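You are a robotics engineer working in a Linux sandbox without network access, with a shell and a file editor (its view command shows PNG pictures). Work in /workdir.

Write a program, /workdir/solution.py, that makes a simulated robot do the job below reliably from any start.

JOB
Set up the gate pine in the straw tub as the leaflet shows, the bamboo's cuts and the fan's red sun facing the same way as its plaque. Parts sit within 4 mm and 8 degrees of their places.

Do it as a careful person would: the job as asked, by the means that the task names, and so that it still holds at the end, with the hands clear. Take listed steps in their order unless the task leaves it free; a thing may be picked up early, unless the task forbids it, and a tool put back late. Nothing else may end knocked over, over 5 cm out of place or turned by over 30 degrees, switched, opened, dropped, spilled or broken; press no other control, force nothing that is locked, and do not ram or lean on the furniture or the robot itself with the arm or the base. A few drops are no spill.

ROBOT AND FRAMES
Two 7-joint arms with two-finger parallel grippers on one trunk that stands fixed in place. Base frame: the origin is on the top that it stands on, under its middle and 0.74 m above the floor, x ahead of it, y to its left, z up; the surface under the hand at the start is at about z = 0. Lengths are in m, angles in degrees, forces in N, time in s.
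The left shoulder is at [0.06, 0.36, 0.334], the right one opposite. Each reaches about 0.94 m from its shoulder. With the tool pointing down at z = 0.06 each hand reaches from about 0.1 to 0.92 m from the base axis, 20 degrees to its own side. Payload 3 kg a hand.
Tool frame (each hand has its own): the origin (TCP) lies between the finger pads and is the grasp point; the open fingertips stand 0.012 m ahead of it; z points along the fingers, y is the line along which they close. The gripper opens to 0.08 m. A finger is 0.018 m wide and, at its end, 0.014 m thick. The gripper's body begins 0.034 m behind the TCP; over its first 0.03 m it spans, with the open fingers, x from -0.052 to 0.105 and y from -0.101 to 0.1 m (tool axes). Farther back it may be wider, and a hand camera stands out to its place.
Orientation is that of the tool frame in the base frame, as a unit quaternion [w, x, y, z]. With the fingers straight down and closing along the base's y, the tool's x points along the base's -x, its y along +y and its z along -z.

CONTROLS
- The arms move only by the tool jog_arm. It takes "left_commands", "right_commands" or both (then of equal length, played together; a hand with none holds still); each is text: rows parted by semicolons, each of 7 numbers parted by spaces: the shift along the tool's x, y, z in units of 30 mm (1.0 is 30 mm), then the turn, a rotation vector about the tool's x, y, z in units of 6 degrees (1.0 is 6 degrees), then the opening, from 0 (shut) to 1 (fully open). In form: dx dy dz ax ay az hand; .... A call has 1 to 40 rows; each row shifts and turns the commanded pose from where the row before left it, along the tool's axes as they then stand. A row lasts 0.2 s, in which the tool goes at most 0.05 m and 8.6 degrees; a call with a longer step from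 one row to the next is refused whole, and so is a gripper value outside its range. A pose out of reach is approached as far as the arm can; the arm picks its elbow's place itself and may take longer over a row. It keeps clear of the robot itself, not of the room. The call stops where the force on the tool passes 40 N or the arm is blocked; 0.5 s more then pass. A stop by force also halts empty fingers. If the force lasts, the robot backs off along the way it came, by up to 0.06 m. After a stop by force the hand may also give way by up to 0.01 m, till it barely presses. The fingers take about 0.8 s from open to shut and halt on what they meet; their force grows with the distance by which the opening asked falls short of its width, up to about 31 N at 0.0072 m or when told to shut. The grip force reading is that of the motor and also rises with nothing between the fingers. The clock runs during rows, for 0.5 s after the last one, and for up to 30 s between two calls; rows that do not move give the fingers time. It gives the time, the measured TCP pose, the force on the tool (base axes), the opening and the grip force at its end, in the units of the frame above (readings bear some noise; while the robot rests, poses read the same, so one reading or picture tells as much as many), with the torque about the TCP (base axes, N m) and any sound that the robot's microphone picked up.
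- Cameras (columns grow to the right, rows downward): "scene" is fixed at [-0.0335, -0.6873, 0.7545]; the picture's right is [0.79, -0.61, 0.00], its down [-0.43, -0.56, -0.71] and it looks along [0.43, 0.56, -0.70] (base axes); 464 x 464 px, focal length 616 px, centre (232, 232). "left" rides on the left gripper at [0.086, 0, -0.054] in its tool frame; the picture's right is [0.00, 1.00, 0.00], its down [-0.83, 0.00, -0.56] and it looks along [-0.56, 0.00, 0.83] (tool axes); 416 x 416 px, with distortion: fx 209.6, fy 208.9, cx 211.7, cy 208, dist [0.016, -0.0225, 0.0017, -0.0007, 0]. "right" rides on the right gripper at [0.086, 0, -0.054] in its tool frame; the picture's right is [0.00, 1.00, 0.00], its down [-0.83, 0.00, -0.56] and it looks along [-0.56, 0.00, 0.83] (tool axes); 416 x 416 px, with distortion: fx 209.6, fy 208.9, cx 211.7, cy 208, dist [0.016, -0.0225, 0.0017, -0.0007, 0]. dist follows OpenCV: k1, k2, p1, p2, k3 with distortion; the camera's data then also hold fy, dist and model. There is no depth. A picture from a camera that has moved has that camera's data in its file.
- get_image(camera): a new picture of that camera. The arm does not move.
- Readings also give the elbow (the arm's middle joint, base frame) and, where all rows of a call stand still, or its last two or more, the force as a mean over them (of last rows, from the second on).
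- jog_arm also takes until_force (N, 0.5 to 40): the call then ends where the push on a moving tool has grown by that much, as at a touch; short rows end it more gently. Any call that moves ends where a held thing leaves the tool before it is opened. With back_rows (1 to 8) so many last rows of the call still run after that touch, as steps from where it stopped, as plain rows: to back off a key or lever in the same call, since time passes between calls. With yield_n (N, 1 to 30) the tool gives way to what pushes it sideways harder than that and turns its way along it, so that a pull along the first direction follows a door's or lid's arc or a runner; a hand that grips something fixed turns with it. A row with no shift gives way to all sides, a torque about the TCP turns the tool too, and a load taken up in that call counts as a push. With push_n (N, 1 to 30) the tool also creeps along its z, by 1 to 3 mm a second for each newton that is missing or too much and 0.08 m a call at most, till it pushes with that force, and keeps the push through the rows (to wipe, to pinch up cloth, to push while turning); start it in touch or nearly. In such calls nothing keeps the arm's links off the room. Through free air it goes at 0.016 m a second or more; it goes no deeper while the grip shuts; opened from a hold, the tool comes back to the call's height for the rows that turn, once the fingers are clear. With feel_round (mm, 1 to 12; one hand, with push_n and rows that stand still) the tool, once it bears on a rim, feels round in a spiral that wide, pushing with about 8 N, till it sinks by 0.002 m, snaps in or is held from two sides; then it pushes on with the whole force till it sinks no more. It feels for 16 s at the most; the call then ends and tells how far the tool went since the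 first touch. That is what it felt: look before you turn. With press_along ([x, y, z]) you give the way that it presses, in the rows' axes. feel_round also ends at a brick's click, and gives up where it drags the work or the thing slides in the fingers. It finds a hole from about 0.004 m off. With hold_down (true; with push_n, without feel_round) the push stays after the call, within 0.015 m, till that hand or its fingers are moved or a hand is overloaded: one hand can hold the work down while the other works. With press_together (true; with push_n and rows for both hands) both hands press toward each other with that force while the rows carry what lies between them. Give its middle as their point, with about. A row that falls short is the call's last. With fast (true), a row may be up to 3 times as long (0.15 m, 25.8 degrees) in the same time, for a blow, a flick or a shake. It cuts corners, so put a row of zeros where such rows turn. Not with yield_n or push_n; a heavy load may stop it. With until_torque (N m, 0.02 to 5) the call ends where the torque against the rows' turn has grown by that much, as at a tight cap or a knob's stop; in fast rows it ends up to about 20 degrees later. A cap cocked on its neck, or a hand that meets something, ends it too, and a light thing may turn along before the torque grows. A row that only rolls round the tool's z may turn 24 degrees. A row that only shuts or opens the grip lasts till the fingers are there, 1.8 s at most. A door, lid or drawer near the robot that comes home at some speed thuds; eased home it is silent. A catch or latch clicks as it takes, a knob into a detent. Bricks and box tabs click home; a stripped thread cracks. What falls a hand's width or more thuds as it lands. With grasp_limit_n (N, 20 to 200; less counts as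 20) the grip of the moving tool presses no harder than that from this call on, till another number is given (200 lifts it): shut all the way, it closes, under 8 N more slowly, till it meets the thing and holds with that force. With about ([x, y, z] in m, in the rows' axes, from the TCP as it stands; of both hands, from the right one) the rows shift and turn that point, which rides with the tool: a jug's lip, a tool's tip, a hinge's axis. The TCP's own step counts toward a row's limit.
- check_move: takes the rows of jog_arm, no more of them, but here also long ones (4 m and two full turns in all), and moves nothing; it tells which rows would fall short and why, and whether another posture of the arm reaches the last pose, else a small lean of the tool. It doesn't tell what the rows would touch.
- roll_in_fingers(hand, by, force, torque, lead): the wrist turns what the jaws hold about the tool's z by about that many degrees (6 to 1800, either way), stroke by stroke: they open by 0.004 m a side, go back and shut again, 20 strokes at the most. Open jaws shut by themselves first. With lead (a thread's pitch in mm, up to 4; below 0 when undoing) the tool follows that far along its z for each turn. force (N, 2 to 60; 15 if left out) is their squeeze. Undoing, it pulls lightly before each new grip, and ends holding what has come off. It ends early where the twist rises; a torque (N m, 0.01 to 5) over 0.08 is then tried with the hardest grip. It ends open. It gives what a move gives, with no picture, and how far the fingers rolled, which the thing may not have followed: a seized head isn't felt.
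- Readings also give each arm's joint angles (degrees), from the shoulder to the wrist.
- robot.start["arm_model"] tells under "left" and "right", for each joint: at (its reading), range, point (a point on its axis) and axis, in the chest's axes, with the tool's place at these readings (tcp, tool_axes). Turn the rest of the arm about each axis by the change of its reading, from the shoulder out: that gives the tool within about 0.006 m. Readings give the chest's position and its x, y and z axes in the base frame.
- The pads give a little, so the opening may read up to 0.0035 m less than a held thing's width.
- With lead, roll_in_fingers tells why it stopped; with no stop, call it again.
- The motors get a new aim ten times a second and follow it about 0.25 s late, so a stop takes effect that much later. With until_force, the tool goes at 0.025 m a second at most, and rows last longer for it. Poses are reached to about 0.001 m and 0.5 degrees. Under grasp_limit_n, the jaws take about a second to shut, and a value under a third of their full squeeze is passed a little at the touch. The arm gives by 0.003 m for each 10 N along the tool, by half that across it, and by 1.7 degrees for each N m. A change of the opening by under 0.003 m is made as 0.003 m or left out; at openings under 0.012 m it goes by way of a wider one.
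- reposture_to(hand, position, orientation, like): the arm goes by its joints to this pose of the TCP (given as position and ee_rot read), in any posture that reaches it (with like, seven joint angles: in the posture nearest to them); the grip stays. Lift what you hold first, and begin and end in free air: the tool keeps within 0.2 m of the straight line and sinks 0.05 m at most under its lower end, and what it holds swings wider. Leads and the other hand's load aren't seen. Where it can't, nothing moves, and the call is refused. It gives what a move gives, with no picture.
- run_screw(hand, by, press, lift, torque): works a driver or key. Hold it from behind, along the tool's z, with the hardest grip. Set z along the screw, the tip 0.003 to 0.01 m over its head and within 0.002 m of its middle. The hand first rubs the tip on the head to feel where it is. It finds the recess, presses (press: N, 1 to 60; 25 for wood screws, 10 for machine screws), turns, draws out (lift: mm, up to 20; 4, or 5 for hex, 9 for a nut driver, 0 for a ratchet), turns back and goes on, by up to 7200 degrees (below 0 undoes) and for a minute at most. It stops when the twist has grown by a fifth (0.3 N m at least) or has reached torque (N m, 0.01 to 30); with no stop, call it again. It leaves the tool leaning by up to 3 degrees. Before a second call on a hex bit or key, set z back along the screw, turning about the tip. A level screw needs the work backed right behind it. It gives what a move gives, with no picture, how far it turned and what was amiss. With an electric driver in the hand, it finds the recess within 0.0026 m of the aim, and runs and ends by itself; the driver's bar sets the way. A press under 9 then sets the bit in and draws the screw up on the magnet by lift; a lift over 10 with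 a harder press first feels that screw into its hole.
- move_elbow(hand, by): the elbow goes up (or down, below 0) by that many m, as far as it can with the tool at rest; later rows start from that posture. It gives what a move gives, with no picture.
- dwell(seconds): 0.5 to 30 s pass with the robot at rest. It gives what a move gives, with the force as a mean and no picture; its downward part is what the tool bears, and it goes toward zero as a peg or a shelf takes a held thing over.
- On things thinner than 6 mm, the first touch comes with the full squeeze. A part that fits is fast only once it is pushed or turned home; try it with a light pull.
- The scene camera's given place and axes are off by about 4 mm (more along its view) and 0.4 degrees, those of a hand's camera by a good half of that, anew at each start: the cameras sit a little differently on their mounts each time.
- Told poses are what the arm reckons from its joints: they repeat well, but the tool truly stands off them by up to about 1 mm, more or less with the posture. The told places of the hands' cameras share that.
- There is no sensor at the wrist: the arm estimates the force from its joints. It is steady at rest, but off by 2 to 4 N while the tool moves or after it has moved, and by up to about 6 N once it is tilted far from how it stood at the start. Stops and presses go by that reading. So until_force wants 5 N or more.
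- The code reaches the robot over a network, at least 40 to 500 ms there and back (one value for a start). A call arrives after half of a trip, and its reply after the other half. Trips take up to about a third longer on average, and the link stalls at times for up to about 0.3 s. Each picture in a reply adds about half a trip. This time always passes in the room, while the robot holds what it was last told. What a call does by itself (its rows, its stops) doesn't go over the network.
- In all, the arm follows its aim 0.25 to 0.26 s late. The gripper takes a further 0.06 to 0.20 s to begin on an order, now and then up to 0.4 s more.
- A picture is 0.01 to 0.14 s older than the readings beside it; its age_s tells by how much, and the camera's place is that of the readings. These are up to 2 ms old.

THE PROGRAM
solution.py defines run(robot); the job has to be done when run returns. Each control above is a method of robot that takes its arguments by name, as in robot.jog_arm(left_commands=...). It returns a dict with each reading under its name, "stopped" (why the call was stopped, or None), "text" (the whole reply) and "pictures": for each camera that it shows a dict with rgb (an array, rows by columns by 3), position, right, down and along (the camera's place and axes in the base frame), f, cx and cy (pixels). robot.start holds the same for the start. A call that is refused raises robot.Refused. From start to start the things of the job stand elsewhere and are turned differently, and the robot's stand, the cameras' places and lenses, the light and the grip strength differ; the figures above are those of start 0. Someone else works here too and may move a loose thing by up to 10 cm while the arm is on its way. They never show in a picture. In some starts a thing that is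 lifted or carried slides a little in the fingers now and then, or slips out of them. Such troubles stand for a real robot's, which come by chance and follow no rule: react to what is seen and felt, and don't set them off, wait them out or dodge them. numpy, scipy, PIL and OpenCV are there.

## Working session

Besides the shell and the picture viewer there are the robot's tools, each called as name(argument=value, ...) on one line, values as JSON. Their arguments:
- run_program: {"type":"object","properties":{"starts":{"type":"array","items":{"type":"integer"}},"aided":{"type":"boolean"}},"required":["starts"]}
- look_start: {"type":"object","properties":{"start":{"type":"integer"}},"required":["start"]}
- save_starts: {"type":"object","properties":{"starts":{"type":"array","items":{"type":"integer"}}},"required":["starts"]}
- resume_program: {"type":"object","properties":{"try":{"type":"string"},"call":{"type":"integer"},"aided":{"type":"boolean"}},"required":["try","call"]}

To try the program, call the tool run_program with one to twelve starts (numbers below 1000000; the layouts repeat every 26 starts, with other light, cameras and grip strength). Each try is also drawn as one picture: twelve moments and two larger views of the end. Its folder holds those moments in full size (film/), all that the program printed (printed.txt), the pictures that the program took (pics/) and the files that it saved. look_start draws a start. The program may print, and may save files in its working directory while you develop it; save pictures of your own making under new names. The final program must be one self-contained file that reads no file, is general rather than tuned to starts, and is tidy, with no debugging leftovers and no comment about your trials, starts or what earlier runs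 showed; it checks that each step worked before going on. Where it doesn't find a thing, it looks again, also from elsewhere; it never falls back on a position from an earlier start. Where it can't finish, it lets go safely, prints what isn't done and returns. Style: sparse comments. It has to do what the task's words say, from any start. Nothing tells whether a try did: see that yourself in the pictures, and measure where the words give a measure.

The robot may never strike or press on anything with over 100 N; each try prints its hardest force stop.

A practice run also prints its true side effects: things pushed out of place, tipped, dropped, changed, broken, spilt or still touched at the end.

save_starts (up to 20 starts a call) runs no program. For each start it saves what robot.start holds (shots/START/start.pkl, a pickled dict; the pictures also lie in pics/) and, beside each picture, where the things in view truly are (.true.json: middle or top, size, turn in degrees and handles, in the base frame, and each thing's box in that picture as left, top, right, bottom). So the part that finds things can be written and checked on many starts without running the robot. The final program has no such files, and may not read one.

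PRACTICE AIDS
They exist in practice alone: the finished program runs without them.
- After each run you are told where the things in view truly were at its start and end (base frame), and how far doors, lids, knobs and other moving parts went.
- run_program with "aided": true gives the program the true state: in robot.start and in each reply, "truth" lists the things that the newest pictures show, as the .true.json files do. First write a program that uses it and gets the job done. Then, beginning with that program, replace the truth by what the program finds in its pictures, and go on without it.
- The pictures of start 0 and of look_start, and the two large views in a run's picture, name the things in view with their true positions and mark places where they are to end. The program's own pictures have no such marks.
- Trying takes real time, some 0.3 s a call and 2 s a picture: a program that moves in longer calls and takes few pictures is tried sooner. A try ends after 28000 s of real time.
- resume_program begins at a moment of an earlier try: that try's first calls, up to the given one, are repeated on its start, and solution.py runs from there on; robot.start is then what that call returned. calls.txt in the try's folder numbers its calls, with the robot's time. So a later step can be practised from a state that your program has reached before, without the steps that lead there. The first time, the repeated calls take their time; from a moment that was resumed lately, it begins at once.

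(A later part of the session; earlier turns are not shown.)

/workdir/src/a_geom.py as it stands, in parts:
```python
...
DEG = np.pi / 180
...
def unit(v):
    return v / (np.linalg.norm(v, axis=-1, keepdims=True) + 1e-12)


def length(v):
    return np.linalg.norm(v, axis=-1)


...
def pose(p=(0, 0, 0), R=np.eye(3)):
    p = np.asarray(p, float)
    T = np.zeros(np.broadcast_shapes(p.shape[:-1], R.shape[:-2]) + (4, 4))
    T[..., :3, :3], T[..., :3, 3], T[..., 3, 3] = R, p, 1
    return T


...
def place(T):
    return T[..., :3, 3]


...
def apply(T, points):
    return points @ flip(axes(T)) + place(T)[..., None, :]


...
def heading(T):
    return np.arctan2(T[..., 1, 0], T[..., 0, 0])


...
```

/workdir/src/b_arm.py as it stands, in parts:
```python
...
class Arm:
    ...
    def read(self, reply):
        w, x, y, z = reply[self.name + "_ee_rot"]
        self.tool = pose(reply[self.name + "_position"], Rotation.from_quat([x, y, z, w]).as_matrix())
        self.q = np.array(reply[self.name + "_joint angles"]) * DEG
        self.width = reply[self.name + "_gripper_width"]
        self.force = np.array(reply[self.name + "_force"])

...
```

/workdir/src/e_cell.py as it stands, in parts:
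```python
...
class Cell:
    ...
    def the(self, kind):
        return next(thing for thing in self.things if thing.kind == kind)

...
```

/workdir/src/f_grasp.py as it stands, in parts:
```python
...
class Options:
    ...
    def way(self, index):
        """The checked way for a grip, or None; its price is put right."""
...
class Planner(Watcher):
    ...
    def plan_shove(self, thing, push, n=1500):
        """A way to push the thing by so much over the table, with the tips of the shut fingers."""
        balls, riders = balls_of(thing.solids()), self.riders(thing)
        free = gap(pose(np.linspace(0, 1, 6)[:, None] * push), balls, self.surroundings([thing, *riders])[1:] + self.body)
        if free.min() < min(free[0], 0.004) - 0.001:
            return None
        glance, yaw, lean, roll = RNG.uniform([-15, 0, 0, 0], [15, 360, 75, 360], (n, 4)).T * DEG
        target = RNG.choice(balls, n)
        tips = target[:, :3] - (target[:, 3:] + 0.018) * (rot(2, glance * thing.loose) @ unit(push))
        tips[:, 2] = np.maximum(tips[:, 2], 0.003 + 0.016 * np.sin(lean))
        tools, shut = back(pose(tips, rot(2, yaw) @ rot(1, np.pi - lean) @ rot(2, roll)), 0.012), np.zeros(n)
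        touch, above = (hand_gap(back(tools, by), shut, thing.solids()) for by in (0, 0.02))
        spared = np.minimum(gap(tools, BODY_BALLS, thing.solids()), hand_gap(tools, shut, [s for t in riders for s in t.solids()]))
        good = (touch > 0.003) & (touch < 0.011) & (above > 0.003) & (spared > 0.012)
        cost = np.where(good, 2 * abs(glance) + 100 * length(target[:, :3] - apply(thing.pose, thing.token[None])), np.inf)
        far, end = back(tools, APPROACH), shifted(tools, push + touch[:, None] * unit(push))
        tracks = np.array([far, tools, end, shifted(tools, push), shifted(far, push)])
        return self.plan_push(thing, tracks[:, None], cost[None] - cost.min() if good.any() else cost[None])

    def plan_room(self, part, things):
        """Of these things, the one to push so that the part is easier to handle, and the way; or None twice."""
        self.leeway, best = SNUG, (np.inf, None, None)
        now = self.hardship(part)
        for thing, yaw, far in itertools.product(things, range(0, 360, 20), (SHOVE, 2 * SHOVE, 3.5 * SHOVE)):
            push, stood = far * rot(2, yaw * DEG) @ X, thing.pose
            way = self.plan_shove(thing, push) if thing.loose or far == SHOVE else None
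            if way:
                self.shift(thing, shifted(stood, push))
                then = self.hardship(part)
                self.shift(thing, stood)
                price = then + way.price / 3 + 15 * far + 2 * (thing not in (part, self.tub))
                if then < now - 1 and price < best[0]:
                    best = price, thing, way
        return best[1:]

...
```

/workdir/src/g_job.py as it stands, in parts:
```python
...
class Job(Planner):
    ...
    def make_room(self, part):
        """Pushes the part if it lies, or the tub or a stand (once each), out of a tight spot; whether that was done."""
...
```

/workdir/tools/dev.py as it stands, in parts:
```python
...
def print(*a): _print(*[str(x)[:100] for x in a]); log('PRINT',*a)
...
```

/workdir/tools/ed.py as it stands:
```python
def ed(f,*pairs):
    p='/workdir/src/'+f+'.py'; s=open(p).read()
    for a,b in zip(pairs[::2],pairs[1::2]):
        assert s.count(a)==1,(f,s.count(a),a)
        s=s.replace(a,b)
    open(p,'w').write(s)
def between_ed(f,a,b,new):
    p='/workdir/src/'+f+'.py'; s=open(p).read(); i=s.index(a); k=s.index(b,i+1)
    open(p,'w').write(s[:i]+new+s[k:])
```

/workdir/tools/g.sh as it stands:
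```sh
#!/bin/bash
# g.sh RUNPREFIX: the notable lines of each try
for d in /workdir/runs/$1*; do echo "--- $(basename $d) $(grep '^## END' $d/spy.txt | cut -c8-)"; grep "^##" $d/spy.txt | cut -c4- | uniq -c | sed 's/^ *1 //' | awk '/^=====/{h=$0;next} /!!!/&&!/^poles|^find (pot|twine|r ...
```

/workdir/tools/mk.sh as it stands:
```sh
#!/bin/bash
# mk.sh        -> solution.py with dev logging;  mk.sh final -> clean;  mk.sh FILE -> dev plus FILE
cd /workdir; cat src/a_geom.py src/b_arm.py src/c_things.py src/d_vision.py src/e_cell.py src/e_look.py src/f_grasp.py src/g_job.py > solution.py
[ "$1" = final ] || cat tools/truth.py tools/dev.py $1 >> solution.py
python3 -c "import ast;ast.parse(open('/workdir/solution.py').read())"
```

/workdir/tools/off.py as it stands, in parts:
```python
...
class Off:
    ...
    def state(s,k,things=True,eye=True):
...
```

```bash
cd /workdir; cat > /tmp/e2.py <<'EOF'
exec(open('/workdir/tools/ed.py').read())
ed('f_grasp','''        cost = np.where(good, 2 * abs(glance) + 100 * length(target[:, :3] - apply(thing.pose, thing.token[None])), np.inf)
''','''        lever = target[:, :3] - apply(thing.pose, thing.token[None])
        cost = np.where(good, 2 * abs(glance) + 100 * abs(np.cross(unit(push), lever)[:, 2]) + 30 * length(lever), np.inf)
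''')
EOF
python3 /tmp/e2.py; grep -n "def token_of" -A22 src/d_vision.py; grep "^##" runs/025_start118/spy.txt | cut -c1-150 | tail -42
```

```text
142:def token_of(kind):
143-    """A point of the thing that shows a telling colour from all sides."""
144-    if kind in POLES:
145-        return "bamboo", POLES[kind] / 2 * Z
146-    if kind in SPRIGS:
147-        return {"pine": "leaf", "berry": "red", "cabbage": "leaf purple"}[kind], sum(SPRIGS[kind][:2]) / 2 * Z
148-    colour, point = {"ring": ("straw", RING_RADIUS * X), "fan": ("straw", 0.105 * Z), "tub": ("cream", TUB_TOP * Z),
149-                     "leaflet": ("paper", (0, -0.04, 0.1)), "corner": ("grey", (-0.05, -0.05, 0)),
150-                     "pot": ("clay", 0.07 * Z), "twine": ("leaf", 0.036 * Z)}.get(kind, ("wood", 0.04 * Z))
151-    return colour, np.array(point)
152-
153-
154-# ---------------------------------------------------------------- pictures
155-
156-def band(value, span, soft):
157-    return np.clip(np.minimum(value - span[0], span[1] - value) / soft + 1, 0, 1)
158-
159-
160-def sample(image, u, v):
161-    u, v = (np.ascontiguousarray(c, np.float32).reshape(len(c), -1) for c in (u, v))
162-    return cv2.remap(image, u, v, cv2.INTER_LINEAR, borderMode=cv2.BORDER_REPLICATE)
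163-
164-
## fit cabbage [122, 123] ok q [0.65, 0.66] sd [0.61, 0.73, 0.46] 0.0 e[1.8, -0.4, 1.5] t-0.6 y0.0 tub 
## plan_pick cabbage cabbage None total inf cpu 14
## plan_pick cabbage cabbage None total inf cpu 15
## SHOVE ('cabbage', 'right', np.float64(1.6), array([ 0.42 , -0.081,  0.033]), array([ 0.035, -0.061,  0.   ]))
## NEWS cabbage e[1.4, -2.1, 1.4] t-0.6 y0.0
## fit cabbage [125, 126] ok q [0.67, 0.64] sd [0.59, 0.69, 0.45] 0.0 e[0.7, -0.7, 1.0] t-0.0 y0.0 tub 
## plan_pick cabbage cabbage None total inf cpu 14
## plan_pick cabbage cabbage None total inf cpu 16
## SHOVE None
## PRINT no grip for the cabbage
## fit cabbage [127, 128] ok q [0.66, 0.67] sd [0.6, 0.72, 0.49] 0.0 e[1.7, -1.8, 2.0] t-1.3 y0.0 tub 
## plan_pick cabbage cabbage None total inf cpu 14
## plan_pick cabbage cabbage None total inf cpu 16
## SHOVE None
## PRINT no grip for the cabbage
## fit cabbage [129, 130] ok q [0.67, 0.67] sd [0.61, 0.75, 0.54] 0.0 e[1.6, -0.9, 1.7] t-1.0 y0.0 tub 
## plan_pick cabbage cabbage None total inf cpu 14
## plan_pick cabbage cabbage None total inf cpu 14
## SHOVE None
## PRINT no grip for the cabbage
## fit cabbage [131, 132] ok q [0.67, 0.68] sd [0.59, 0.73, 0.51] 0.0 e[2.1, -1.3, 1.9] t-1.2 y0.0 tub 
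## plan_pick cabbage cabbage None total inf cpu 15
## plan_pick cabbage cabbage None total inf cpu 14
## SHOVE None
## PRINT no grip for the cabbage
## fit cabbage [133, 134] ok q [0.68, 0.68] sd [0.63, 0.81, 0.54] 0.0 e[1.8, -1.2, 2.2] t-1.6 y0.0 tub 
## plan_pick cabbage cabbage None total inf cpu 13
## plan_pick cabbage cabbage None total inf cpu 13
## SHOVE None
## PRINT no grip for the cabbage
## fit cabbage [135, 136] ok q [0.7, 0.65] sd [0.6, 0.82, 0.58] 0.0 e[1.6, -0.6, 2.7] t-2.3 y0.0 tub 
## plan_pick cabbage cabbage None total inf cpu 13
## plan_pick cabbage cabbage None total inf cpu 14
## SHOVE None
## PRINT no grip for the cabbage
## fit cabbage [137, 138] ok q [0.67, 0.65] sd [0.65, 0.85, 0.54] 0.0 e[1.7, -1.2, 3.1] t-2.8 y0.0 tub 
## plan_pick cabbage cabbage None total inf cpu 14
## plan_pick cabbage cabbage None total inf cpu 15
## SHOVE None
## PRINT no grip for the cabbage
## PRINT Not done: cabbage, berry
## END real 1895 cpu 732 pics 139
```

```bash
cd /workdir; cat > /tmp/t1.py <<'EOF'
exec(open('/workdir/tools/off.py').read())
o=Off('025_start118'); k=int(sys.argv[1]); j=o.state(k); p=j.the('cabbage'); p.hole='cabbage'
t=time.time(); print(place(p.pose).round(3),p.pose[:3,2].round(2),place(j.tub.pose).round(3),place(j.the('sprig stand').pose).round(3),heading(j.the('sprig stand').pose)/DEG)
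H=Job.hardship
def hard(c,part):
    r=H(c,part)
    if np.isfinite(r): print('  hard %.1f'%r,place(part.pose).round(3),place(c.tub.pose).round(3),place(c.the('sprig stand').pose).round(3))
    return r
Job.hardship=hard
def push(c,way,thing,step): print('PUSH',thing.kind,way.arm.name,way.price,place(way.track[1]).round(3),(place(way.track[3])-place(way.track[1])).round(3))
Job.push=push
print(j.make_room(p),time.time()-t)
EOF
(python3 /tmp/t1.py 124 > /tmp/o1 2>&1 & python3 /tmp/t1.py 128 > /tmp/o2 2>&1; wait); cat /tmp/o1 /tmp/o2
```

```text
[ 0.39  -0.194  0.004] [0.29 0.93 0.24] [0.378 0.1   0.   ] [ 0.321 -0.15  -0.   ] 89.97286072134114
  hard 6.0 [ 0.396 -0.16   0.004] [0.378 0.1   0.   ] [ 0.321 -0.15  -0.   ]
  hard 3.9 [ 0.411 -0.073  0.004] [0.378 0.1   0.   ] [ 0.321 -0.15  -0.   ]
  hard 5.5 [ 0.396 -0.228  0.004] [0.378 0.1   0.   ] [ 0.321 -0.15  -0.   ]
  hard 3.4 [ 0.402 -0.263  0.004] [0.378 0.1   0.   ] [ 0.321 -0.15  -0.   ]
  hard 2.0 [ 0.411 -0.315  0.004] [0.378 0.1   0.   ] [ 0.321 -0.15  -0.   ]
  hard 3.0 [ 0.408 -0.224  0.004] [0.378 0.1   0.   ] [ 0.321 -0.15  -0.   ]
  hard 5.5 [ 0.39  -0.194  0.004] [0.378 0.1   0.   ] [ 0.315 -0.115 -0.   ]
  hard 3.0 [ 0.39  -0.194  0.004] [0.378 0.1   0.   ] [ 0.303 -0.119 -0.   ]
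  hard 2.6 [ 0.39  -0.194  0.004] [0.378 0.1   0.   ] [ 0.294 -0.127 -0.   ]
  hard 1.8 [ 0.39  -0.194  0.004] [0.378 0.1   0.   ] [ 0.288 -0.138 -0.   ]
  hard 1.8 [ 0.39  -0.194  0.004] [0.378 0.1   0.   ] [ 0.286 -0.15  -0.   ]
  hard 1.8 [ 0.39  -0.194  0.004] [0.378 0.1   0.   ] [ 0.288 -0.162 -0.   ]
  hard 2.6 [ 0.39  -0.194  0.004] [0.378 0.1   0.   ] [ 0.294 -0.172 -0.   ]
  hard 3.0 [ 0.39  -0.194  0.004] [0.378 0.1   0.   ] [ 0.303 -0.18  -0.   ]
  hard 5.4 [ 0.39  -0.194  0.004] [0.378 0.1   0.   ] [ 0.315 -0.184 -0.   ]
PUSH cabbage right 0.9987162462107784 [ 0.421 -0.079  0.034] [ 0.021 -0.121  0.   ]
True 153.52894759178162
[ 0.39  -0.218  0.004] [0.26 0.94 0.23] [0.378 0.1   0.   ] [ 0.321 -0.15  -0.   ] 89.97286072134114
  hard 5.1 [ 0.402 -0.149  0.004] [0.378 0.1   0.   ] [ 0.321 -0.15  -0.   ]
  hard 3.7 [ 0.411 -0.097  0.004] [0.378 0.1   0.   ] [ 0.321 -0.15  -0.   ]
  hard 4.1 [ 0.402 -0.287  0.004] [0.378 0.1   0.   ] [ 0.321 -0.15  -0.   ]
  hard 1.9 [ 0.411 -0.338  0.004] [0.378 0.1   0.   ] [ 0.321 -0.15  -0.   ]
  hard 3.1 [ 0.408 -0.248  0.004] [0.378 0.1   0.   ] [ 0.321 -0.15  -0.   ]
  hard 3.1 [ 0.39  -0.218  0.004] [0.378 0.1   0.   ] [ 0.303 -0.119 -0.   ]
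  hard 2.8 [ 0.39  -0.218  0.004] [0.378 0.1   0.   ] [ 0.294 -0.127 -0.   ]
  hard 1.8 [ 0.39  -0.218  0.004] [0.378 0.1   0.   ] [ 0.288 -0.138 -0.   ]
  hard 1.8 [ 0.39  -0.218  0.004] [0.378 0.1   0.   ] [ 0.286 -0.15  -0.   ]
  hard 1.8 [ 0.39  -0.218  0.004] [0.378 0.1   0.   ] [ 0.288 -0.162 -0.   ]
  hard 2.8 [ 0.39  -0.218  0.004] [0.378 0.1   0.   ] [ 0.294 -0.172 -0.   ]
  hard 3.1 [ 0.39  -0.218  0.004] [0.378 0.1   0.   ] [ 0.303 -0.18  -0.   ]
PUSH cabbage right 0.9851669972585229 [ 0.419 -0.102  0.033] [ 0.021 -0.121  0.   ]
True 138.8061602115631
```

```bash
cd /workdir; sed -i 's/2 \* (thing not in (part, self.tub))/2 * (thing is not part)/' src/f_grasp.py; tools/mk.sh
```

```text
(no output)
```

run_program(starts=[118,122,124,127,130,138,139,140,141,142,143,160], aided=true)

```text
start 118: the program ran to its end; ended at 1594 s after 750 calls; force stops 0; side effects: none; picture: runs/026_start118/film.png
truly, at the start (base frame, m): straw tub middle [0.38, 0.1, 0.038], turned 95.0 degrees; tall bamboo pole middle [0.369, 0.333, 0.125], turned -71.0 degrees; medium bamboo pole middle [0.353, 0.28, 0.108], turned -146.0 degrees; short bamboo pole middle [0.384, 0.385, 0.09], turned -86.0 degrees; straw rope ring middle [0.187, 0.252, 0.007], turned -35.0 degrees; pine sprig middle [0.153, 0.037, 0.019], turned 74.0 degrees; pine sprig middle [0.432, -0.332, 0.019], turned -91.0 degrees; berry sprig middle [0.106, -0.199, 0.018], turned -13.0 degrees; ornamental cabbage middle [0.403, -0.086, 0.014], turned 174.0 degrees; gold fan middle [0.36, -0.22, 0.069], turned -115.0 degrees; pole stand middle [0.369, 0.333, 0.02], turned -106.0 degrees; clay flower pot middle [0.66, 0.63, 0.07], turned -90.0 degrees; leaflet middle [0.648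, 0.079, 0.133], turned -94.0 degrees; twine ball middle [0.66, -0.41, 0.035], turned -90.0 degrees; sprig stand middle [0.32, -0.15, 0.021], turned -90.0 degrees
truly, at the end (base frame, m): straw tub middle [0.38, 0.1, 0.038], turned 95.0 degrees; tall bamboo pole middle [0.355, 0.097, 0.147], turned 95.0 degrees; medium bamboo pole middle [0.389, 0.082, 0.13], turned 96.0 degrees; short bamboo pole middle [0.386, 0.118, 0.112], turned 95.0 degrees; straw rope ring middle [0.377, 0.1, 0.082], turned 124.0 degrees; pine sprig middle [0.348, 0.163, 0.108], turned -35.0 degrees; pine sprig middle [0.357, 0.03, 0.108], turned -167.0 degrees; berry sprig middle [0.422, 0.045, 0.091], turned 53.0 degrees; ornamental cabbage middle [0.446, 0.105, 0.078], turned 101.0 degrees; gold fan middle [0.412, 0.16, 0.093], turned 95.0 degrees
The gate pine is set up.

start 122: the program ran to its end; ended at 1539 s after 753 calls; force stops 0; side effects: none; picture: runs/026_start122/film.png
truly, at the start (base frame, m): straw tub middle [0.181, -0.036, 0.038], turned 84.0 degrees; tall bamboo pole middle [0.371, 0.223, 0.125], turned -54.0 degrees; medium bamboo pole middle [0.372, 0.168, 0.108], turned -129.0 degrees; short bamboo pole middle [0.369, 0.278, 0.09], turned -69.0 degrees; straw rope ring middle [0.132, 0.162, 0.007], turned -95.0 degrees; pine sprig middle [0.537, -0.215, 0.019], turned 175.0 degrees; pine sprig middle [0.423, -0.452, 0.019], turned 85.0 degrees; berry sprig middle [0.386, -0.038, 0.018], turned 31.0 degrees; ornamental cabbage middle [0.461, -0.352, 0.014], turned -78.0 degrees; gold fan middle [0.347, -0.33, 0.069], turned -117.0 degrees; leaflet middle [0.588, 0.113, 0.133], turned -88.0 degrees; sprig stand middle [0.309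, -0.259, 0.021], turned -92.0 degrees; pole stand middle [0.371, 0.223, 0.02], turned -89.0 degrees; twine ball middle [0.66, -0.51, 0.035], turned -90.0 degrees
truly, at the end (base frame, m): straw tub middle [0.181, -0.036, 0.038], turned 84.0 degrees; tall bamboo pole middle [0.157, -0.034, 0.147], turned 84.0 degrees; medium bamboo pole middle [0.188, -0.053, 0.13], turned 84.0 degrees; short bamboo pole middle [0.191, -0.021, 0.112], turned 84.0 degrees; straw rope ring middle [0.178, -0.036, 0.082], turned 155.0 degrees; pine sprig middle [0.161, 0.032, 0.108], turned -34.0 degrees; berry sprig middle [0.214, -0.098, 0.091], turned -46.0 degrees; ornamental cabbage middle [0.248, -0.044, 0.078], turned -111.0 degrees; gold fan middle [0.224, 0.016, 0.093], turned 84.0 degrees
the medium pole slipped out of the right hand
The gate pine is set up.

start 124: the program ran to its end; ended at 1610 s after 766 calls; force stops 0; side effects: none; picture: runs/026_start124/film.png
truly, at the start (base frame, m): straw tub middle [0.18, 0.037, 0.038], turned -116.0 degrees; tall bamboo pole middle [0.354, 0.316, 0.125], turned -25.0 degrees; medium bamboo pole middle [0.382, 0.268, 0.108], turned -100.0 degrees; short bamboo pole middle [0.327, 0.364, 0.09], turned -40.0 degrees; straw rope ring middle [0.194, 0.268, 0.007], turned 99.0 degrees; pine sprig middle [0.418, -0.064, 0.019], turned -117.0 degrees; pine sprig middle [0.383, 0.03, 0.019], turned -89.0 degrees; berry sprig middle [0.389, -0.173, 0.018], turned 97.0 degrees; ornamental cabbage middle [0.435, -0.26, 0.014], turned -98.0 degrees; gold fan middle [0.259, -0.267, 0.069], turned -114.0 degrees; leaflet middle [0.578, 0.072, 0.133], turned -89.0 degrees; clay flower pot middle [0.61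, 0.58, 0.07], turned -90.0 degrees; pole stand middle [0.354, 0.316, 0.02], turned -60.0 degrees; twine ball middle [0.61, -0.46, 0.035], turned -90.0 degrees
truly, at the end (base frame, m): straw tub middle [0.18, 0.037, 0.038], turned -116.0 degrees; tall bamboo pole middle [0.202, 0.027, 0.147], turned -117.0 degrees; medium bamboo pole middle [0.18, 0.056, 0.13], turned -115.0 degrees; short bamboo pole middle [0.165, 0.025, 0.112], turned -115.0 degrees; straw rope ring middle [0.182, 0.036, 0.082], turned 35.0 degrees; pine sprig middle [0.174, -0.032, 0.108], turned -134.0 degrees; pine sprig middle [0.233, 0.085, 0.108], turned -63.0 degrees; berry sprig middle [0.171, 0.105, 0.091], turned 24.0 degrees; ornamental cabbage middle [0.119, 0.067, 0.078], turned -163.0 degrees; gold fan middle [0.121, 0.002, 0.093], turned -115.0 degrees
no view of the fan
The gate pine is set up.

start 127: the program ran to its end; ended at 1727 s after 731 calls; force stops 0; side effects: none; picture: runs/026_start127/film.png
truly, at the start (base frame, m): straw tub middle [0.391, 0.124, 0.038], turned 88.0 degrees; tall bamboo pole middle [0.339, 0.38, 0.125], turned -46.0 degrees; medium bamboo pole middle [0.347, 0.326, 0.108], turned -121.0 degrees; short bamboo pole middle [0.33, 0.435, 0.09], turned -61.0 degrees; straw rope ring middle [0.193, 0.137, 0.007], turned -131.0 degrees; pine sprig middle [0.398, -0.097, 0.061], turned 100.0 degrees; pine sprig middle [0.127, -0.116, 0.019], turned 170.0 degrees; berry sprig middle [0.476, -0.136, 0.018], turned -85.0 degrees; ornamental cabbage middle [0.492, -0.029, 0.014], turned 112.0 degrees; gold fan middle [0.36, -0.22, 0.069], turned -115.0 degrees; leaflet middle [0.677, 0.055, 0.133], turned -89.0 degrees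; sprig stand middle [0.32, -0.15, 0.021], turned -90.0 degrees; clay flower pot middle [0.66, 0.63, 0.07], turned -90.0 degrees; pole stand middle [0.339, 0.38, 0.02], turned -81.0 degrees
truly, at the end (base frame, m): straw tub middle [0.391, 0.124, 0.038], turned 88.0 degrees; tall bamboo pole middle [0.366, 0.126, 0.147], turned 87.0 degrees; medium bamboo pole middle [0.398, 0.107, 0.13], turned 88.0 degrees; short bamboo pole middle [0.399, 0.142, 0.112], turned 89.0 degrees; straw rope ring middle [0.387, 0.123, 0.082], turned 27.0 degrees; pine sprig middle [0.362, 0.06, 0.108], turned -79.0 degrees; pine sprig middle [0.367, 0.192, 0.108], turned -21.0 degrees; berry sprig middle [0.425, 0.067, 0.091], turned -138.0 degrees; ornamental cabbage middle [0.457, 0.122, 0.078], turned -107.0 degrees; gold fan middle [0.43, 0.18, 0.093], turned 88.0 degrees
The gate pine is set up.

start 130: the program ran to its end; ended at 1471 s after 769 calls; force stops 0; side effects: none; picture: runs/026_start130/film.png
truly, at the start (base frame, m): straw tub middle [0.263, -0.027, 0.038], turned -76.0 degrees; tall bamboo pole middle [0.372, 0.279, 0.125], turned -87.0 degrees; medium bamboo pole middle [0.343, 0.232, 0.108], turned -162.0 degrees; short bamboo pole middle [0.401, 0.326, 0.09], turned -102.0 degrees; straw rope ring middle [0.167, 0.196, 0.007], turned -1.0 degrees; pine sprig middle [0.454, -0.173, 0.019], turned 171.0 degrees; pine sprig middle [0.343, -0.402, 0.019], turned -90.0 degrees; berry sprig middle [0.579, -0.237, 0.018], turned 39.0 degrees; ornamental cabbage middle [0.456, -0.041, 0.014], turned -151.0 degrees; gold fan middle [0.36, -0.32, 0.069], turned -115.0 degrees; leaflet middle [0.646, 0.116, 0.133], turned -84.0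 degrees; sprig stand middle [0.32, -0.25, 0.021], turned -90.0 degrees; pole stand middle [0.372, 0.279, 0.02], turned -122.0 degrees; twine ball middle [0.66, -0.51, 0.035], turned -90.0 degrees
truly, at the end (base frame, m): straw tub middle [0.263, -0.027, 0.038], turned -76.0 degrees; tall bamboo pole middle [0.287, -0.021, 0.147], turned -76.0 degrees; medium bamboo pole middle [0.25, -0.012, 0.13], turned -76.0 degrees; short bamboo pole middle [0.259, -0.046, 0.112], turned -77.0 degrees; straw rope ring middle [0.265, -0.027, 0.082], turned 151.0 degrees; pine sprig middle [0.305, -0.085, 0.108], turned -129.0 degrees; pine sprig middle [0.273, 0.044, 0.108], turned -151.0 degrees; berry sprig middle [0.213, 0.019, 0.091], turned 7.0 degrees; ornamental cabbage middle [0.197, -0.043, 0.078], turned -49.0 degrees; gold fan middle [0.24, -0.092, 0.093], turned -76.0 degrees
The gate pine is set up.

start 138: the program ran to its end; ended at 1756 s after 788 calls; force stops 0; side effects: none; picture: runs/026_start138/film.png
truly, at the start (base frame, m): straw tub middle [0.38, 0.006, 0.038], turned 108.0 degrees; tall bamboo pole middle [0.387, 0.262, 0.125], turned -54.0 degrees; medium bamboo pole middle [0.388, 0.207, 0.108], turned -129.0 degrees; short bamboo pole middle [0.386, 0.317, 0.09], turned -69.0 degrees; straw rope ring middle [0.19, 0.27, 0.007], turned 26.0 degrees; pine sprig middle [0.403, -0.141, 0.019], turned -134.0 degrees; pine sprig middle [0.47, -0.398, 0.019], turned 60.0 degrees; berry sprig middle [0.472, -0.283, 0.018], turned -103.0 degrees; ornamental cabbage middle [0.146, -0.068, 0.014], turned -164.0 degrees; gold fan middle [0.36, -0.32, 0.069], turned -115.0 degrees; leaflet middle [0.663, 0.009, 0.133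], turned -93.0 degrees; pole stand middle [0.387, 0.262, 0.02], turned -89.0 degrees; sprig stand middle [0.32, -0.25, 0.021], turned -90.0 degrees; twine ball middle [0.66, -0.51, 0.035], turned -90.0 degrees
truly, at the end (base frame, m): straw tub middle [0.38, 0.006, 0.038], turned 108.0 degrees; tall bamboo pole middle [0.357, -0.002, 0.147], turned 109.0 degrees; medium bamboo pole middle [0.393, -0.007, 0.13], turned 108.0 degrees; short bamboo pole middle [0.383, 0.025, 0.112], turned 107.0 degrees; straw rope ring middle [0.378, 0.005, 0.082], turned 61.0 degrees; pine sprig middle [0.334, 0.061, 0.108], turned -51.0 degrees; pine sprig middle [0.375, -0.065, 0.108], turned -132.0 degrees; berry sprig middle [0.433, -0.035, 0.091], turned 122.0 degrees; ornamental cabbage middle [0.444, 0.027, 0.078], turned 68.0 degrees; gold fan middle [0.399, 0.072, 0.093], turned 108.0 degrees
no view of the medium pole
the left arm has no way down with the medium pole
The gate pine is set up.

start 139: the program ran to its end; ended at 1741 s after 749 calls; force stops 0; side effects: none; picture: runs/026_start139/film.png
truly, at the start (base frame, m): straw tub middle [0.337, 0.18, 0.038], turned -92.0 degrees; tall bamboo pole middle [0.455, 0.456, 0.125], turned -60.0 degrees; medium bamboo pole middle [0.45, 0.402, 0.108], turned -135.0 degrees; short bamboo pole middle [0.46, 0.511, 0.09], turned -75.0 degrees; straw rope ring middle [0.323, 0.378, 0.007], turned -89.0 degrees; pine sprig middle [0.177, 0.296, 0.019], turned 178.0 degrees; pine sprig middle [0.179, -0.011, 0.019], turned -154.0 degrees; berry sprig middle [0.483, 0.21, 0.018], turned 11.0 degrees; ornamental cabbage middle [0.087, 0.146, 0.014], turned 79.0 degrees; gold fan middle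 [0.46, -0.116, 0.069], turned -88.0 degrees; twine ball middle [0.66, -0.31, 0.035], turned -90.0 degrees; pole stand middle [0.455, 0.456, 0.02], turned -95.0 degrees; clay flower pot middle [0.66, 0.73, 0.07], turned -90.0 degrees; leaflet middle [0.656, 0.285, 0.133], turned -83.0 degrees
truly, at the end (base frame, m): straw tub middle [0.336, 0.18, 0.038], turned -92.0 degrees; tall bamboo pole middle [0.362, 0.178, 0.147], turned -92.0 degrees; medium bamboo pole middle [0.329, 0.196, 0.13], turned -90.0 degrees; short bamboo pole middle [0.328, 0.163, 0.112], turned -92.0 degrees; straw rope ring middle [0.338, 0.181, 0.082], turned 131.0 degrees; pine sprig middle [0.361, 0.112, 0.108], turned 83.0 degrees; pine sprig middle [0.366, 0.244, 0.108], turned -4.0 degrees; berry sprig middle [0.483, 0.21, 0.018], turned 11.0 degrees; ornamental cabbage middle [0.269, 0.183, 0.078], turned 133.0 degrees; gold fan middle [0.297, 0.124, 0.093], turned -94.0 degrees
the left arm did not get through: stopped in row 6 (left hand): the force on the tool changed by as 
no grip for the berry
no grip for the berry
no grip for the berry
no grip for the berry
no grip for the berry
no grip for the berry
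no grip for the berry
Not done: berry

start 140: the program ran to its end; ended at 2112 s after 1032 calls; force stops 0; side effects: none; picture: runs/026_start140/film.png
truly, at the start (base frame, m): straw tub middle [0.415, 0.067, 0.038], turned -1.0 degrees; tall bamboo pole middle [0.423, 0.329, 0.125], turned -31.0 degrees; medium bamboo pole middle [0.445, 0.278, 0.108], turned -106.0 degrees; short bamboo pole middle [0.401, 0.379, 0.09], turned -46.0 degrees; straw rope ring middle [0.211, 0.271, 0.007], turned -132.0 degrees; pine sprig middle [0.208, -0.227, 0.018], turned 154.0 degrees; pine sprig middle [0.351, -0.318, 0.019], turned 120.0 degrees; berry sprig middle [0.165, 0.106, 0.018], turned 127.0 degrees; ornamental cabbage middle [0.222, -0.114, 0.015], turned -149.0 degrees; gold fan middle [0.36, -0.22, 0.069], turned -115.0 degrees; pole stand middle [0.423, 0.329, 0.02], turned -66.0 degrees; leaflet middle [0.663, 0.121, 0.133], turned -86.0 degrees; clay flower pot middle [0.66, 0.63, 0.07], turned -90.0 degrees; sprig stand middle [0.32, -0.15, 0.021], turned -90.0 degrees; twine ball middle [0.66, -0.41, 0.035], turned -90.0 degrees
truly, at the end (base frame, m): straw tub middle [0.415, 0.067, 0.038], turned -1.0 degrees; tall bamboo pole middle [0.415, 0.092, 0.147], turned 1.0 degrees; medium bamboo pole middle [0.399, 0.059, 0.13], turned -1.0 degrees; short bamboo pole middle [0.433, 0.06, 0.112], turned 0.0 degrees; straw rope ring middle [0.418, 0.068, 0.082], turned 109.0 degrees; pine sprig middle [0.481, 0.093, 0.108], turned 133.0 degrees; pine sprig middle [0.349, 0.094, 0.108], turned -16.0 degrees; berry sprig middle [0.357, 0.03, 0.091], turned 69.0 degrees; ornamental cabbage middle [0.415, -0.001, 0.078],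 turned -165.0 degrees; gold fan middle [0.472, 0.029, 0.093], turned -1.0 degrees
the pine did not go in
the pine did not go in
the pine did not go in
no way to push the ring
no way to push the ring
no way to push the ring
no way to push the ring
no way to push the ring
no way to push the ring
no way to push the ring
The gate pine is set up.

start 141: the program ran to its end; ended at 1419 s after 672 calls; force stops 0; side effects: none; picture: runs/026_start141/film.png
truly, at the start (base frame, m): straw tub middle [0.359, 0.016, 0.038], turned -87.0 degrees; tall bamboo pole middle [0.424, 0.234, 0.125], turned -76.0 degrees; medium bamboo pole middle [0.404, 0.182, 0.108], turned -151.0 degrees; short bamboo pole middle [0.444, 0.285, 0.09], turned -91.0 degrees; straw rope ring middle [0.168, 0.177, 0.007], turned 125.0 degrees; pine sprig middle [0.459, -0.136, 0.019], turned 115.0 degrees; pine sprig middle [0.161, -0.192, 0.019], turned 167.0 degrees; berry sprig middle [0.132, 0.006, 0.018], turned 143.0 degrees; ornamental cabbage middle [0.414, -0.221, 0.037], turned -94.0 degrees; gold fan middle [0.399, -0.346, 0.069], turned -104.0 degrees; pole stand middle [0.424, 0.234, 0.02], turned -111.0 degrees; leaflet middle [0.654, 0.013, 0.133], turned -92.0 degrees; sprig stand middle [0.347, -0.285, 0.021], turned -79.0 degrees; clay flower pot middle [0.66, 0.53, 0.07], turned -90.0 degrees; twine ball middle [0.66, -0.51, 0.035], turned -90.0 degrees
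truly, at the end (base frame, m): straw tub middle [0.359, 0.016, 0.038], turned -87.0 degrees; tall bamboo pole middle [0.383, 0.018, 0.147], turned -87.0 degrees; medium bamboo pole middle [0.35, 0.034, 0.13], turned -87.0 degrees; short bamboo pole middle [0.352, 0.0, 0.112], turned -87.0 degrees; straw rope ring middle [0.361, 0.017, 0.082], turned 119.0 degrees; pine sprig middle [0.384, 0.085, 0.108], turned -75.0 degrees; pine sprig middle [0.389, -0.048, 0.108], turned 162.0 degrees; berry sprig middle [0.319, 0.071, 0.091], turned -2.0 degrees; ornamental cabbage middle [0.291, 0.012, 0.078], turned 85.0 degrees; gold fan middle [0.324, -0.042, 0.093], turned -86.0 degrees
The gate pine is set up.

start 142: the program ran to its end; ended at 1814 s after 861 calls; force stops 0; side effects: none; picture: runs/026_start142/film.png
truly, at the start (base frame, m): straw tub middle [0.347, -0.01, 0.038], turned -90.0 degrees; tall bamboo pole middle [0.34, 0.252, 0.125], turned -52.0 degrees; medium bamboo pole middle [0.343, 0.197, 0.108], turned -127.0 degrees; short bamboo pole middle [0.338, 0.307, 0.09], turned -67.0 degrees; straw rope ring middle [0.146, 0.151, 0.007], turned 103.0 degrees; pine sprig middle [0.481, -0.011, 0.019], turned 159.0 degrees; pine sprig middle [0.186, -0.258, 0.019], turned -156.0 degrees; berry sprig middle [0.165, -0.061, 0.018], turned -170.0 degrees; ornamental cabbage middle [0.376, -0.423, 0.014], turned -102.0 degrees; gold fan middle [0.427, -0.291, 0.069], turned -112.0 degrees; leaflet middle [0.645, -0.018, 0.133], turned -91.0 degrees; sprig stand middle [0.383, -0.223, 0.021], turned -87.0 degrees; pole stand middle [0.34, 0.252, 0.02], turned -87.0 degrees; twine ball middle [0.66, -0.51, 0.035], turned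 -90.0 degrees
truly, at the end (base frame, m): straw tub middle [0.347, -0.01, 0.038], turned -90.0 degrees; tall bamboo pole middle [0.372, -0.009, 0.147], turned -94.0 degrees; medium bamboo pole middle [0.338, 0.008, 0.13], turned -89.0 degrees; short bamboo pole middle [0.339, -0.028, 0.112], turned -88.0 degrees; straw rope ring middle [0.349, -0.012, 0.082], turned 66.0 degrees; pine sprig middle [0.373, -0.076, 0.108], turned -125.0 degrees; pine sprig middle [0.374, 0.056, 0.108], turned -73.0 degrees; berry sprig middle [0.31, 0.048, 0.091], turned -70.0 degrees; ornamental cabbage middle [0.28, -0.01, 0.078], turned 25.0 degrees; gold fan middle [0.31, -0.067, 0.093], turned -89.0 degrees
the pine slipped out of the right hand
the right arm did not get through: stopped in row 6 (right hand): the held thing left the tool; the 
The gate pine is set up.

start 143: the program ran to its end; ended at 1764 s after 804 calls; force stops 0; side effects: none; picture: runs/026_start143/film.png
truly, at the start (base frame, m): straw tub middle [0.38, 0.01, 0.038], turned -95.0 degrees; tall bamboo pole middle [0.411, 0.25, 0.125], turned -30.0 degrees; medium bamboo pole middle [0.435, 0.2, 0.108], turned -105.0 degrees; short bamboo pole middle [0.388, 0.299, 0.09], turned -45.0 degrees; straw rope ring middle [0.132, 0.154, 0.007], turned -30.0 degrees; pine sprig middle [0.142, -0.185, 0.019], turned -162.0 degrees; pine sprig middle [0.502, -0.295, 0.019], turned 4.0 degrees; berry sprig middle [0.154, 0.061, 0.018], turned -93.0 degrees; ornamental cabbage middle [0.401, -0.181, 0.037], turned 124.0 degrees; gold fan middle [0.36, -0.32, 0.069], turned -115.0 degrees; leaflet middle [0.65, 0.06, 0.133], turned -86.0 degrees; sprig stand middle [0.32, -0.25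, 0.021], turned -90.0 degrees; pole stand middle [0.411, 0.25, 0.02], turned -65.0 degrees; clay flower pot middle [0.66, 0.53, 0.07], turned -90.0 degrees; twine ball middle [0.66, -0.51, 0.035], turned -90.0 degrees
truly, at the end (base frame, m): straw tub middle [0.38, 0.01, 0.038], turned -95.0 degrees; tall bamboo pole middle [0.405, 0.008, 0.147], turned -95.0 degrees; medium bamboo pole middle [0.375, 0.028, 0.13], turned -93.0 degrees; short bamboo pole middle [0.371, -0.007, 0.112], turned -96.0 degrees; straw rope ring middle [0.383, 0.011, 0.082], turned 155.0 degrees; pine sprig middle [0.413, 0.073, 0.108], turned -79.0 degrees; pine sprig middle [0.4, -0.058, 0.108], turned -150.0 degrees; berry sprig middle [0.348, 0.071, 0.091], turned 9.0 degrees; ornamental cabbage middle [0.314, 0.017, 0.078], turned -96.0 degrees; gold fan middle [0.337, -0.043, 0.093], turned -95.0 degrees
the left arm has no way down with the short pole
the cabbage slipped out of the right hand
The gate pine is set up.

start 160: the program ran to its end; ended at 2002 s after 969 calls; force stops 0; side effects: none; picture: runs/026_start160/film.png
truly, at the start (base frame, m): straw tub middle [0.356, 0.016, 0.038], turned -102.0 degrees; tall bamboo pole middle [0.394, 0.246, 0.125], turned -67.0 degrees; medium bamboo pole middle [0.383, 0.192, 0.108], turned -142.0 degrees; short bamboo pole middle [0.405, 0.3, 0.09], turned -82.0 degrees; straw rope ring middle [0.13, 0.106, 0.007], turned -10.0 degrees; pine sprig middle [0.153, -0.051, 0.019], turned 17.0 degrees; pine sprig middle [0.461, -0.142, 0.019], turned 122.0 degrees; berry sprig middle [0.195, -0.393, 0.04], turned -53.0 degrees; ornamental cabbage middle [0.486, -0.268, 0.014], turned -117.0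 degrees; gold fan middle [0.307, -0.338, 0.069], turned -113.0 degrees; leaflet middle [0.666, -0.004, 0.133], turned -86.0 degrees; pole stand middle [0.394, 0.246, 0.02], turned -102.0 degrees; clay flower pot middle [0.66, 0.53, 0.07], turned -90.0 degrees; sprig stand middle [0.265, -0.27, 0.021], turned -88.0 degrees
truly, at the end (base frame, m): straw tub middle [0.356, 0.016, 0.038], turned -102.0 degrees; tall bamboo pole middle [0.38, 0.012, 0.147], turned -102.0 degrees; medium bamboo pole middle [0.353, 0.035, 0.13], turned -102.0 degrees; short bamboo pole middle [0.344, 0.002, 0.112], turned -103.0 degrees; straw rope ring middle [0.36, 0.015, 0.082], turned 28.0 degrees; pine sprig middle [0.396, 0.074, 0.108], turned -8.0 degrees; pine sprig middle [0.369, -0.054, 0.108], turned -178.0 degrees; berry sprig middle [0.332, 0.08, 0.091], turned 107.0 degrees; ornamental cabbage middle [0.291, 0.031, 0.078], turned 61.0 degrees; gold fan middle [0.308, -0.032, 0.093], turned -102.0 degrees
the tall pole slipped out of the left hand
the tall pole has moved
the tall pole has moved
the tall pole has moved
the right arm did not get through: out of reach
the berry did not go in
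The gate pine is set up.
```

```bash
cd /workdir; tools/g.sh 026 140 | cut -c1-150 | grep -v "^=====" | head -120; ls runs/026_start140
```

```text
--- 026_start118 real 2406 cpu 508 pics 182
find cabbage q0.59 e[3.0, 2.4, 3.7] t-3.5 y0.0 !!!
slippage 0.0 e[3.3, 0.8, 4.6] t-1.9 y0.0 !!!
SHOVE ('sprig stand', 'left', np.float64(0.6), array([ 0.402, -0.122,  0.047]), array([-0.033, -0.012,  0.   ]))
MOVED sprig stand [0.32, -0.15, 0.021] -90.0 -> [0.293, -0.154, 0.021] -92.0 0
fit pine [174, 175] ok q [0.56, 0.39] sd [0.67, 1.02, 0.74] 0.0 e[2.1, 1.1, 4.8] t-0.1 y0.0 !!! tub e[1.9, 0.7, -0.5] t0.0 y-0.5
PRINT The gate pine is set up.
--- 026_start122 real 1940 cpu 317 pics 187
find fan q0.40 e[0.5, 0.2, -5.0] t2.1 y-178.2 !!!
PRINT the medium pole slipped out of the right hand
MOVED berry sprig [0.386, -0.038, 0.018] 31.0 -> [0.437, -0.006, 0.018] 32.0 90
gauge 17.1
PRINT The gate pine is set up.
--- 026_start124 real 2176 cpu 386 pics 174
PRINT no view of the fan
PRINT The gate pine is set up.
--- 026_start127 real 1781 cpu 253 pics 173
find cabbage q0.60 e[1.5, 4.3, 2.1] t-1.5 y0.0 !!!
find fan q0.34 e[-0.2, -1.2, 5.6] t4.7 y0.6 !!!
NEWS berry e[-3.7, -9.8, 0.8] t-0.7 y0.0 !!!
NEWS berry e[-2.7, -6.8, 0.7] t-0.6 y0.0 !!!
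NEWS cabbage e[-4.8, 0.4, 2.1] t-1.4 y0.0 !!!
fit pine [115, 116] ok q [0.54, 0.42] sd [0.97, 1.12, 0.76] 0.0 e[-0.7, -2.7, -4.4] t0.7 y0.0 !!! tub e[-0.9, -2.8, -0.5] t0.0 y-0.4
fit ring [160, 161] NO q [0.7, 0.47] sd [0.49, 0.54, 0.5] 0.0 e[-2.2, -2.3, 1.8] t5.8 y0.0 !!! tub e[-2.2, -1.9, -0.5] t0.0 y-0.5
fit ring [160, 161, 162] ok q [0.7, 0.46, 0.49] sd [0.41, 0.45, 0.49] 0.0 e[-1.9, -2.0, 1.8] t5.4 y0.0 !!! tub e[-1.9, -1.6, -0.5] t0.0 y-0.
fit pine [165, 166] ok q [0.46, 0.68] sd [0.77, 1.2, 0.59] 0.0 e[-0.8, -2.1, -5.4] t0.9 y0.0 !!! tub e[-1.6, -1.4, -0.5] t0.0 y-0.6
PRINT The gate pine is set up.
--- 026_start130 real 1774 cpu 271 pics 178
find cabbage q0.69 e[3.2, 1.9, 3.6] t-3.5 y0.0 !!!
find fan q0.44 e[1.7, -0.0, 1.5] t1.1 y180.0 !!!
fit pine [92, 93] ok q [0.5, 0.45] sd [0.91, 1.03, 3.3] 0.0 e[1.7, -0.1, -5.2] t0.9 y0.0 !!! tub e[1.6, -0.5, -0.5] t0.0 y-0.3
PRINT The gate pine is set up.
--- 026_start138 real 2296 cpu 405 pics 191
find cabbage q0.68 e[3.0, 1.9, 3.7] t-1.3 y0.0 !!!
find fan q0.42 e[-1.5, 0.7, 0.2] t0.5 y-179.3 !!!
NEWS pine e[5.6, 6.6, 2.2] t5.5 y0.0 !!!
NEWS pine e[-0.0, 2.4, 2.0] t5.6 y0.0 !!!
NEWS pine e[1.5, 1.2, 1.8] t6.2 y0.0 !!!
NEWS pine e[-0.6, 2.4, 1.8] t6.2 y0.0 !!!
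NEWS pine e[6.5, -4.5, 1.7] t6.2 y0.0 !!!
NEWS leaflet e[6.5, -15.9, -0.5] t0.0 y-1.2 !!!
NEWS pine e[0.4, 1.9, 1.7] t6.3 y0.0 !!!
PRINT no view of the medium pole
PRINT the left arm has no way down with the medium pole
fit medium pole [63, 64, 62] ok q [0.76, 0.62, 0.39] sd [0.47, 0.41, 0.39] 0.6 e[-0.5, -1.2, 1.7] t-0.4 y-0.2 tub e[0.8, -8.5, -0.5] t0.0 y-
NEWS pine e[-0.1, 1.8, 1.7] t6.3 y0.0 !!!
NEWS pine e[-2.8, 2.1, 1.6] t6.3 y0.0 !!!
fit ring [178, 179] NO q [0.56, 0.6] sd [0.51, 0.55, 0.64] 0.0 e[-0.6, -0.0, 2.5] t4.2 y0.0 !!! tub e[0.9, -1.8, -0.5] t0.0 y0.0
fit pine [181, 182] ok q [0.67, 0.6] sd [0.81, 1.21, 0.68] 0.0 e[0.0, -0.9, -5.2] t1.0 y0.0 !!! tub e[-0.3, -0.8, -0.5] t0.0 y-0.5
PRINT The gate pine is set up.
--- 026_start139 real 2447 cpu 609 pics 161
find leaflet q0.55 e[22.5, -61.8, -0.5] t0.0 y-126.7 !!!
MOVED leaflet [0.656, 0.285, 0.133] -83.0 -> [0.668, 0.29, 0.133] -86.0 0
PRINT the left arm did not get through: stopped in row 6 (left hand): the force on the tool changed by as much as was asked; the commanded p
NOJOG
slippage 7.9 e[0.1, -0.4, -2.1] t5.3 y0.0 !!!
fit pine [116, 117] NO q [0.4, 0.33] sd [0.69, 0.71, 0.81] 0.0 e[-1.9, 1.0, 9.5] t0.5 y0.0 !!! tub e[-2.4, 0.3, -0.5] t0.0 y-0.3
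fit pine [116, 117, 118] ok q [0.4, 0.32, 0.43] sd [0.54, 0.65, 0.8] 0.0 e[-1.9, 0.7, 10.8] t0.4 y0.0 !!! tub e[-2.5, 0.2, -0.5] t0.0 y-0.3
FEEL 
gauge 12.8
NOJOG
SHOVE None
PRINT no grip for the berry
SHOVE None
PRINT no grip for the berry
SHOVE None
PRINT no grip for the berry
SHOVE None
PRINT no grip for the berry
SHOVE None
PRINT no grip for the berry
SHOVE None
PRINT no grip for the berry
SHOVE None
PRINT no grip for the berry
PRINT Not done: berry
--- 026_start140 real 2555 cpu 506 pics 245
find cabbage q0.64 e[2.6, 1.7, 2.2] t4.3 y0.0 !!!
slippage 22.0 e[9.2, -0.9, -1.4] t9.2 y0.0 !!!
PRINT the pine did not go in
gauge 20.9
NOJOG
slippage 28.8 e[3.8, 12.7, -3.7] t11.4 y0.0 !!!
PRINT the pine did not go in
fit pine [111, 112, 110] ok q [0.2, 0.67, 0.39] sd [0.67, 0.54, 0.75] 0.0 e[-9.0, 9.1, -3.0] t-7.2 y0.0 !!! tub e[-1.2, 0.5, -0.5] t0.0 y0.3
FEEL ): it sank and bears again, or is held from two sides; the com
PRINT the pine did not go in
fit pine [116, 117, 115] ok q [0.58, 0.21, 0.4] sd [0.63, 0.48, 0.49] 0.0 e[9.6, 10.3, 3.0] t-2.0 y0.0 !!! tub e[0.4, 1.2, -0.5] t0.0 y0.3
gauge 9.8
NOJOG
NEWS pine e[1.2, 6.6, 0.4] t-1.7 y0.0 !!!
gauge 30.7
NOJOG
fit pine [124, 123] NO q [0.73, 0.17] sd [0.58, 1.12, 0.76] 0.0 e[-5.0, 6.1, -3.1] t1.0 y0.0 !!! tub e[0.1, 1.3, -0.5] t0.0 y0.3
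gauge 10.1
gauge 10.5
fit pine [132, 133] ok q [0.38, 0.54] sd [0.89, 0.78, 0.98] 0.0 e[0.6, 2.1, 4.8] t0.3 y0.0 !!! tub e[1.1, 1.6, -0.5] t0.0 y0.2
PRINT no way to push the ring
PRINT no way to push the ring
PRINT no way to push the ring
PRINT no way to push the ring
PRINT no way to push the ring
PRINT no way to push the ring
PRINT no way to push the ring
PRINT The gate pine is set up.
--- 026_start141 real 1658 cpu 249 pics 155
find pine q0.72 e[3.2, -0.6, 4.7] t-1.6 y0.0 !!!
find fan q0.42 e[0.2, 2.9, 3.6] t4.8 y179.3 !!!
fit pine [97, 98] ok q [0.5, 0.46] sd [0.66, 0.98, 1.34] 0.0 e[0.8, -0.4, 5.4] t0.7 y0.0 !!! tub e[-0.0, -0.3, -0.5] t0.0 y-0.1
fit fan [99, 100] ok q [0.68, 0.68] sd [0.56, 0.72, 0.48] 0.6 e[-0.4, -1.1, -1.8] t1.3 y4.4 !!! tub 
fit pine [147, 148] ok q [0.38, 0.41] sd [0.7, 0.68, 0.89] 0.0 e[-0.8, -0.4, 8.3] t1.0 y0.0 !!! tub e[-0.8, -0.5, -0.5] t0.0 y-0.2
PRINT The gate pine is set up.
--- 026_start142 real 2391 cpu 448 pics 189
find pine q0.46 e[-0.9, -0.9, 5.2] t5.1 y0.0 !!!
find fan q0.47 e[-0.8, -0.9, -0.2] t1.0 y179.7 !!!
NEWS pine e[3.1, 4.8, 5.2] t5.1 y0.0 !!!
slippage 0.0 e[0.0, -1.3, 2.2] t0.3 y4.3 !!!
PRINT the pine slipped out of the right hand
NEWS pine e[0.3, -3.0, 5.1] t5.2 y0.0 !!!
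SHOVE ('pine', 'right', np.float64(14.0), array([ 0.506, -0.098,  0.03 ]), array([-0.035,  0.061,  0.   ]))
calls.txt
data.pkl
film
film.png
pics
printed.txt
solution.py
spy.txt
```

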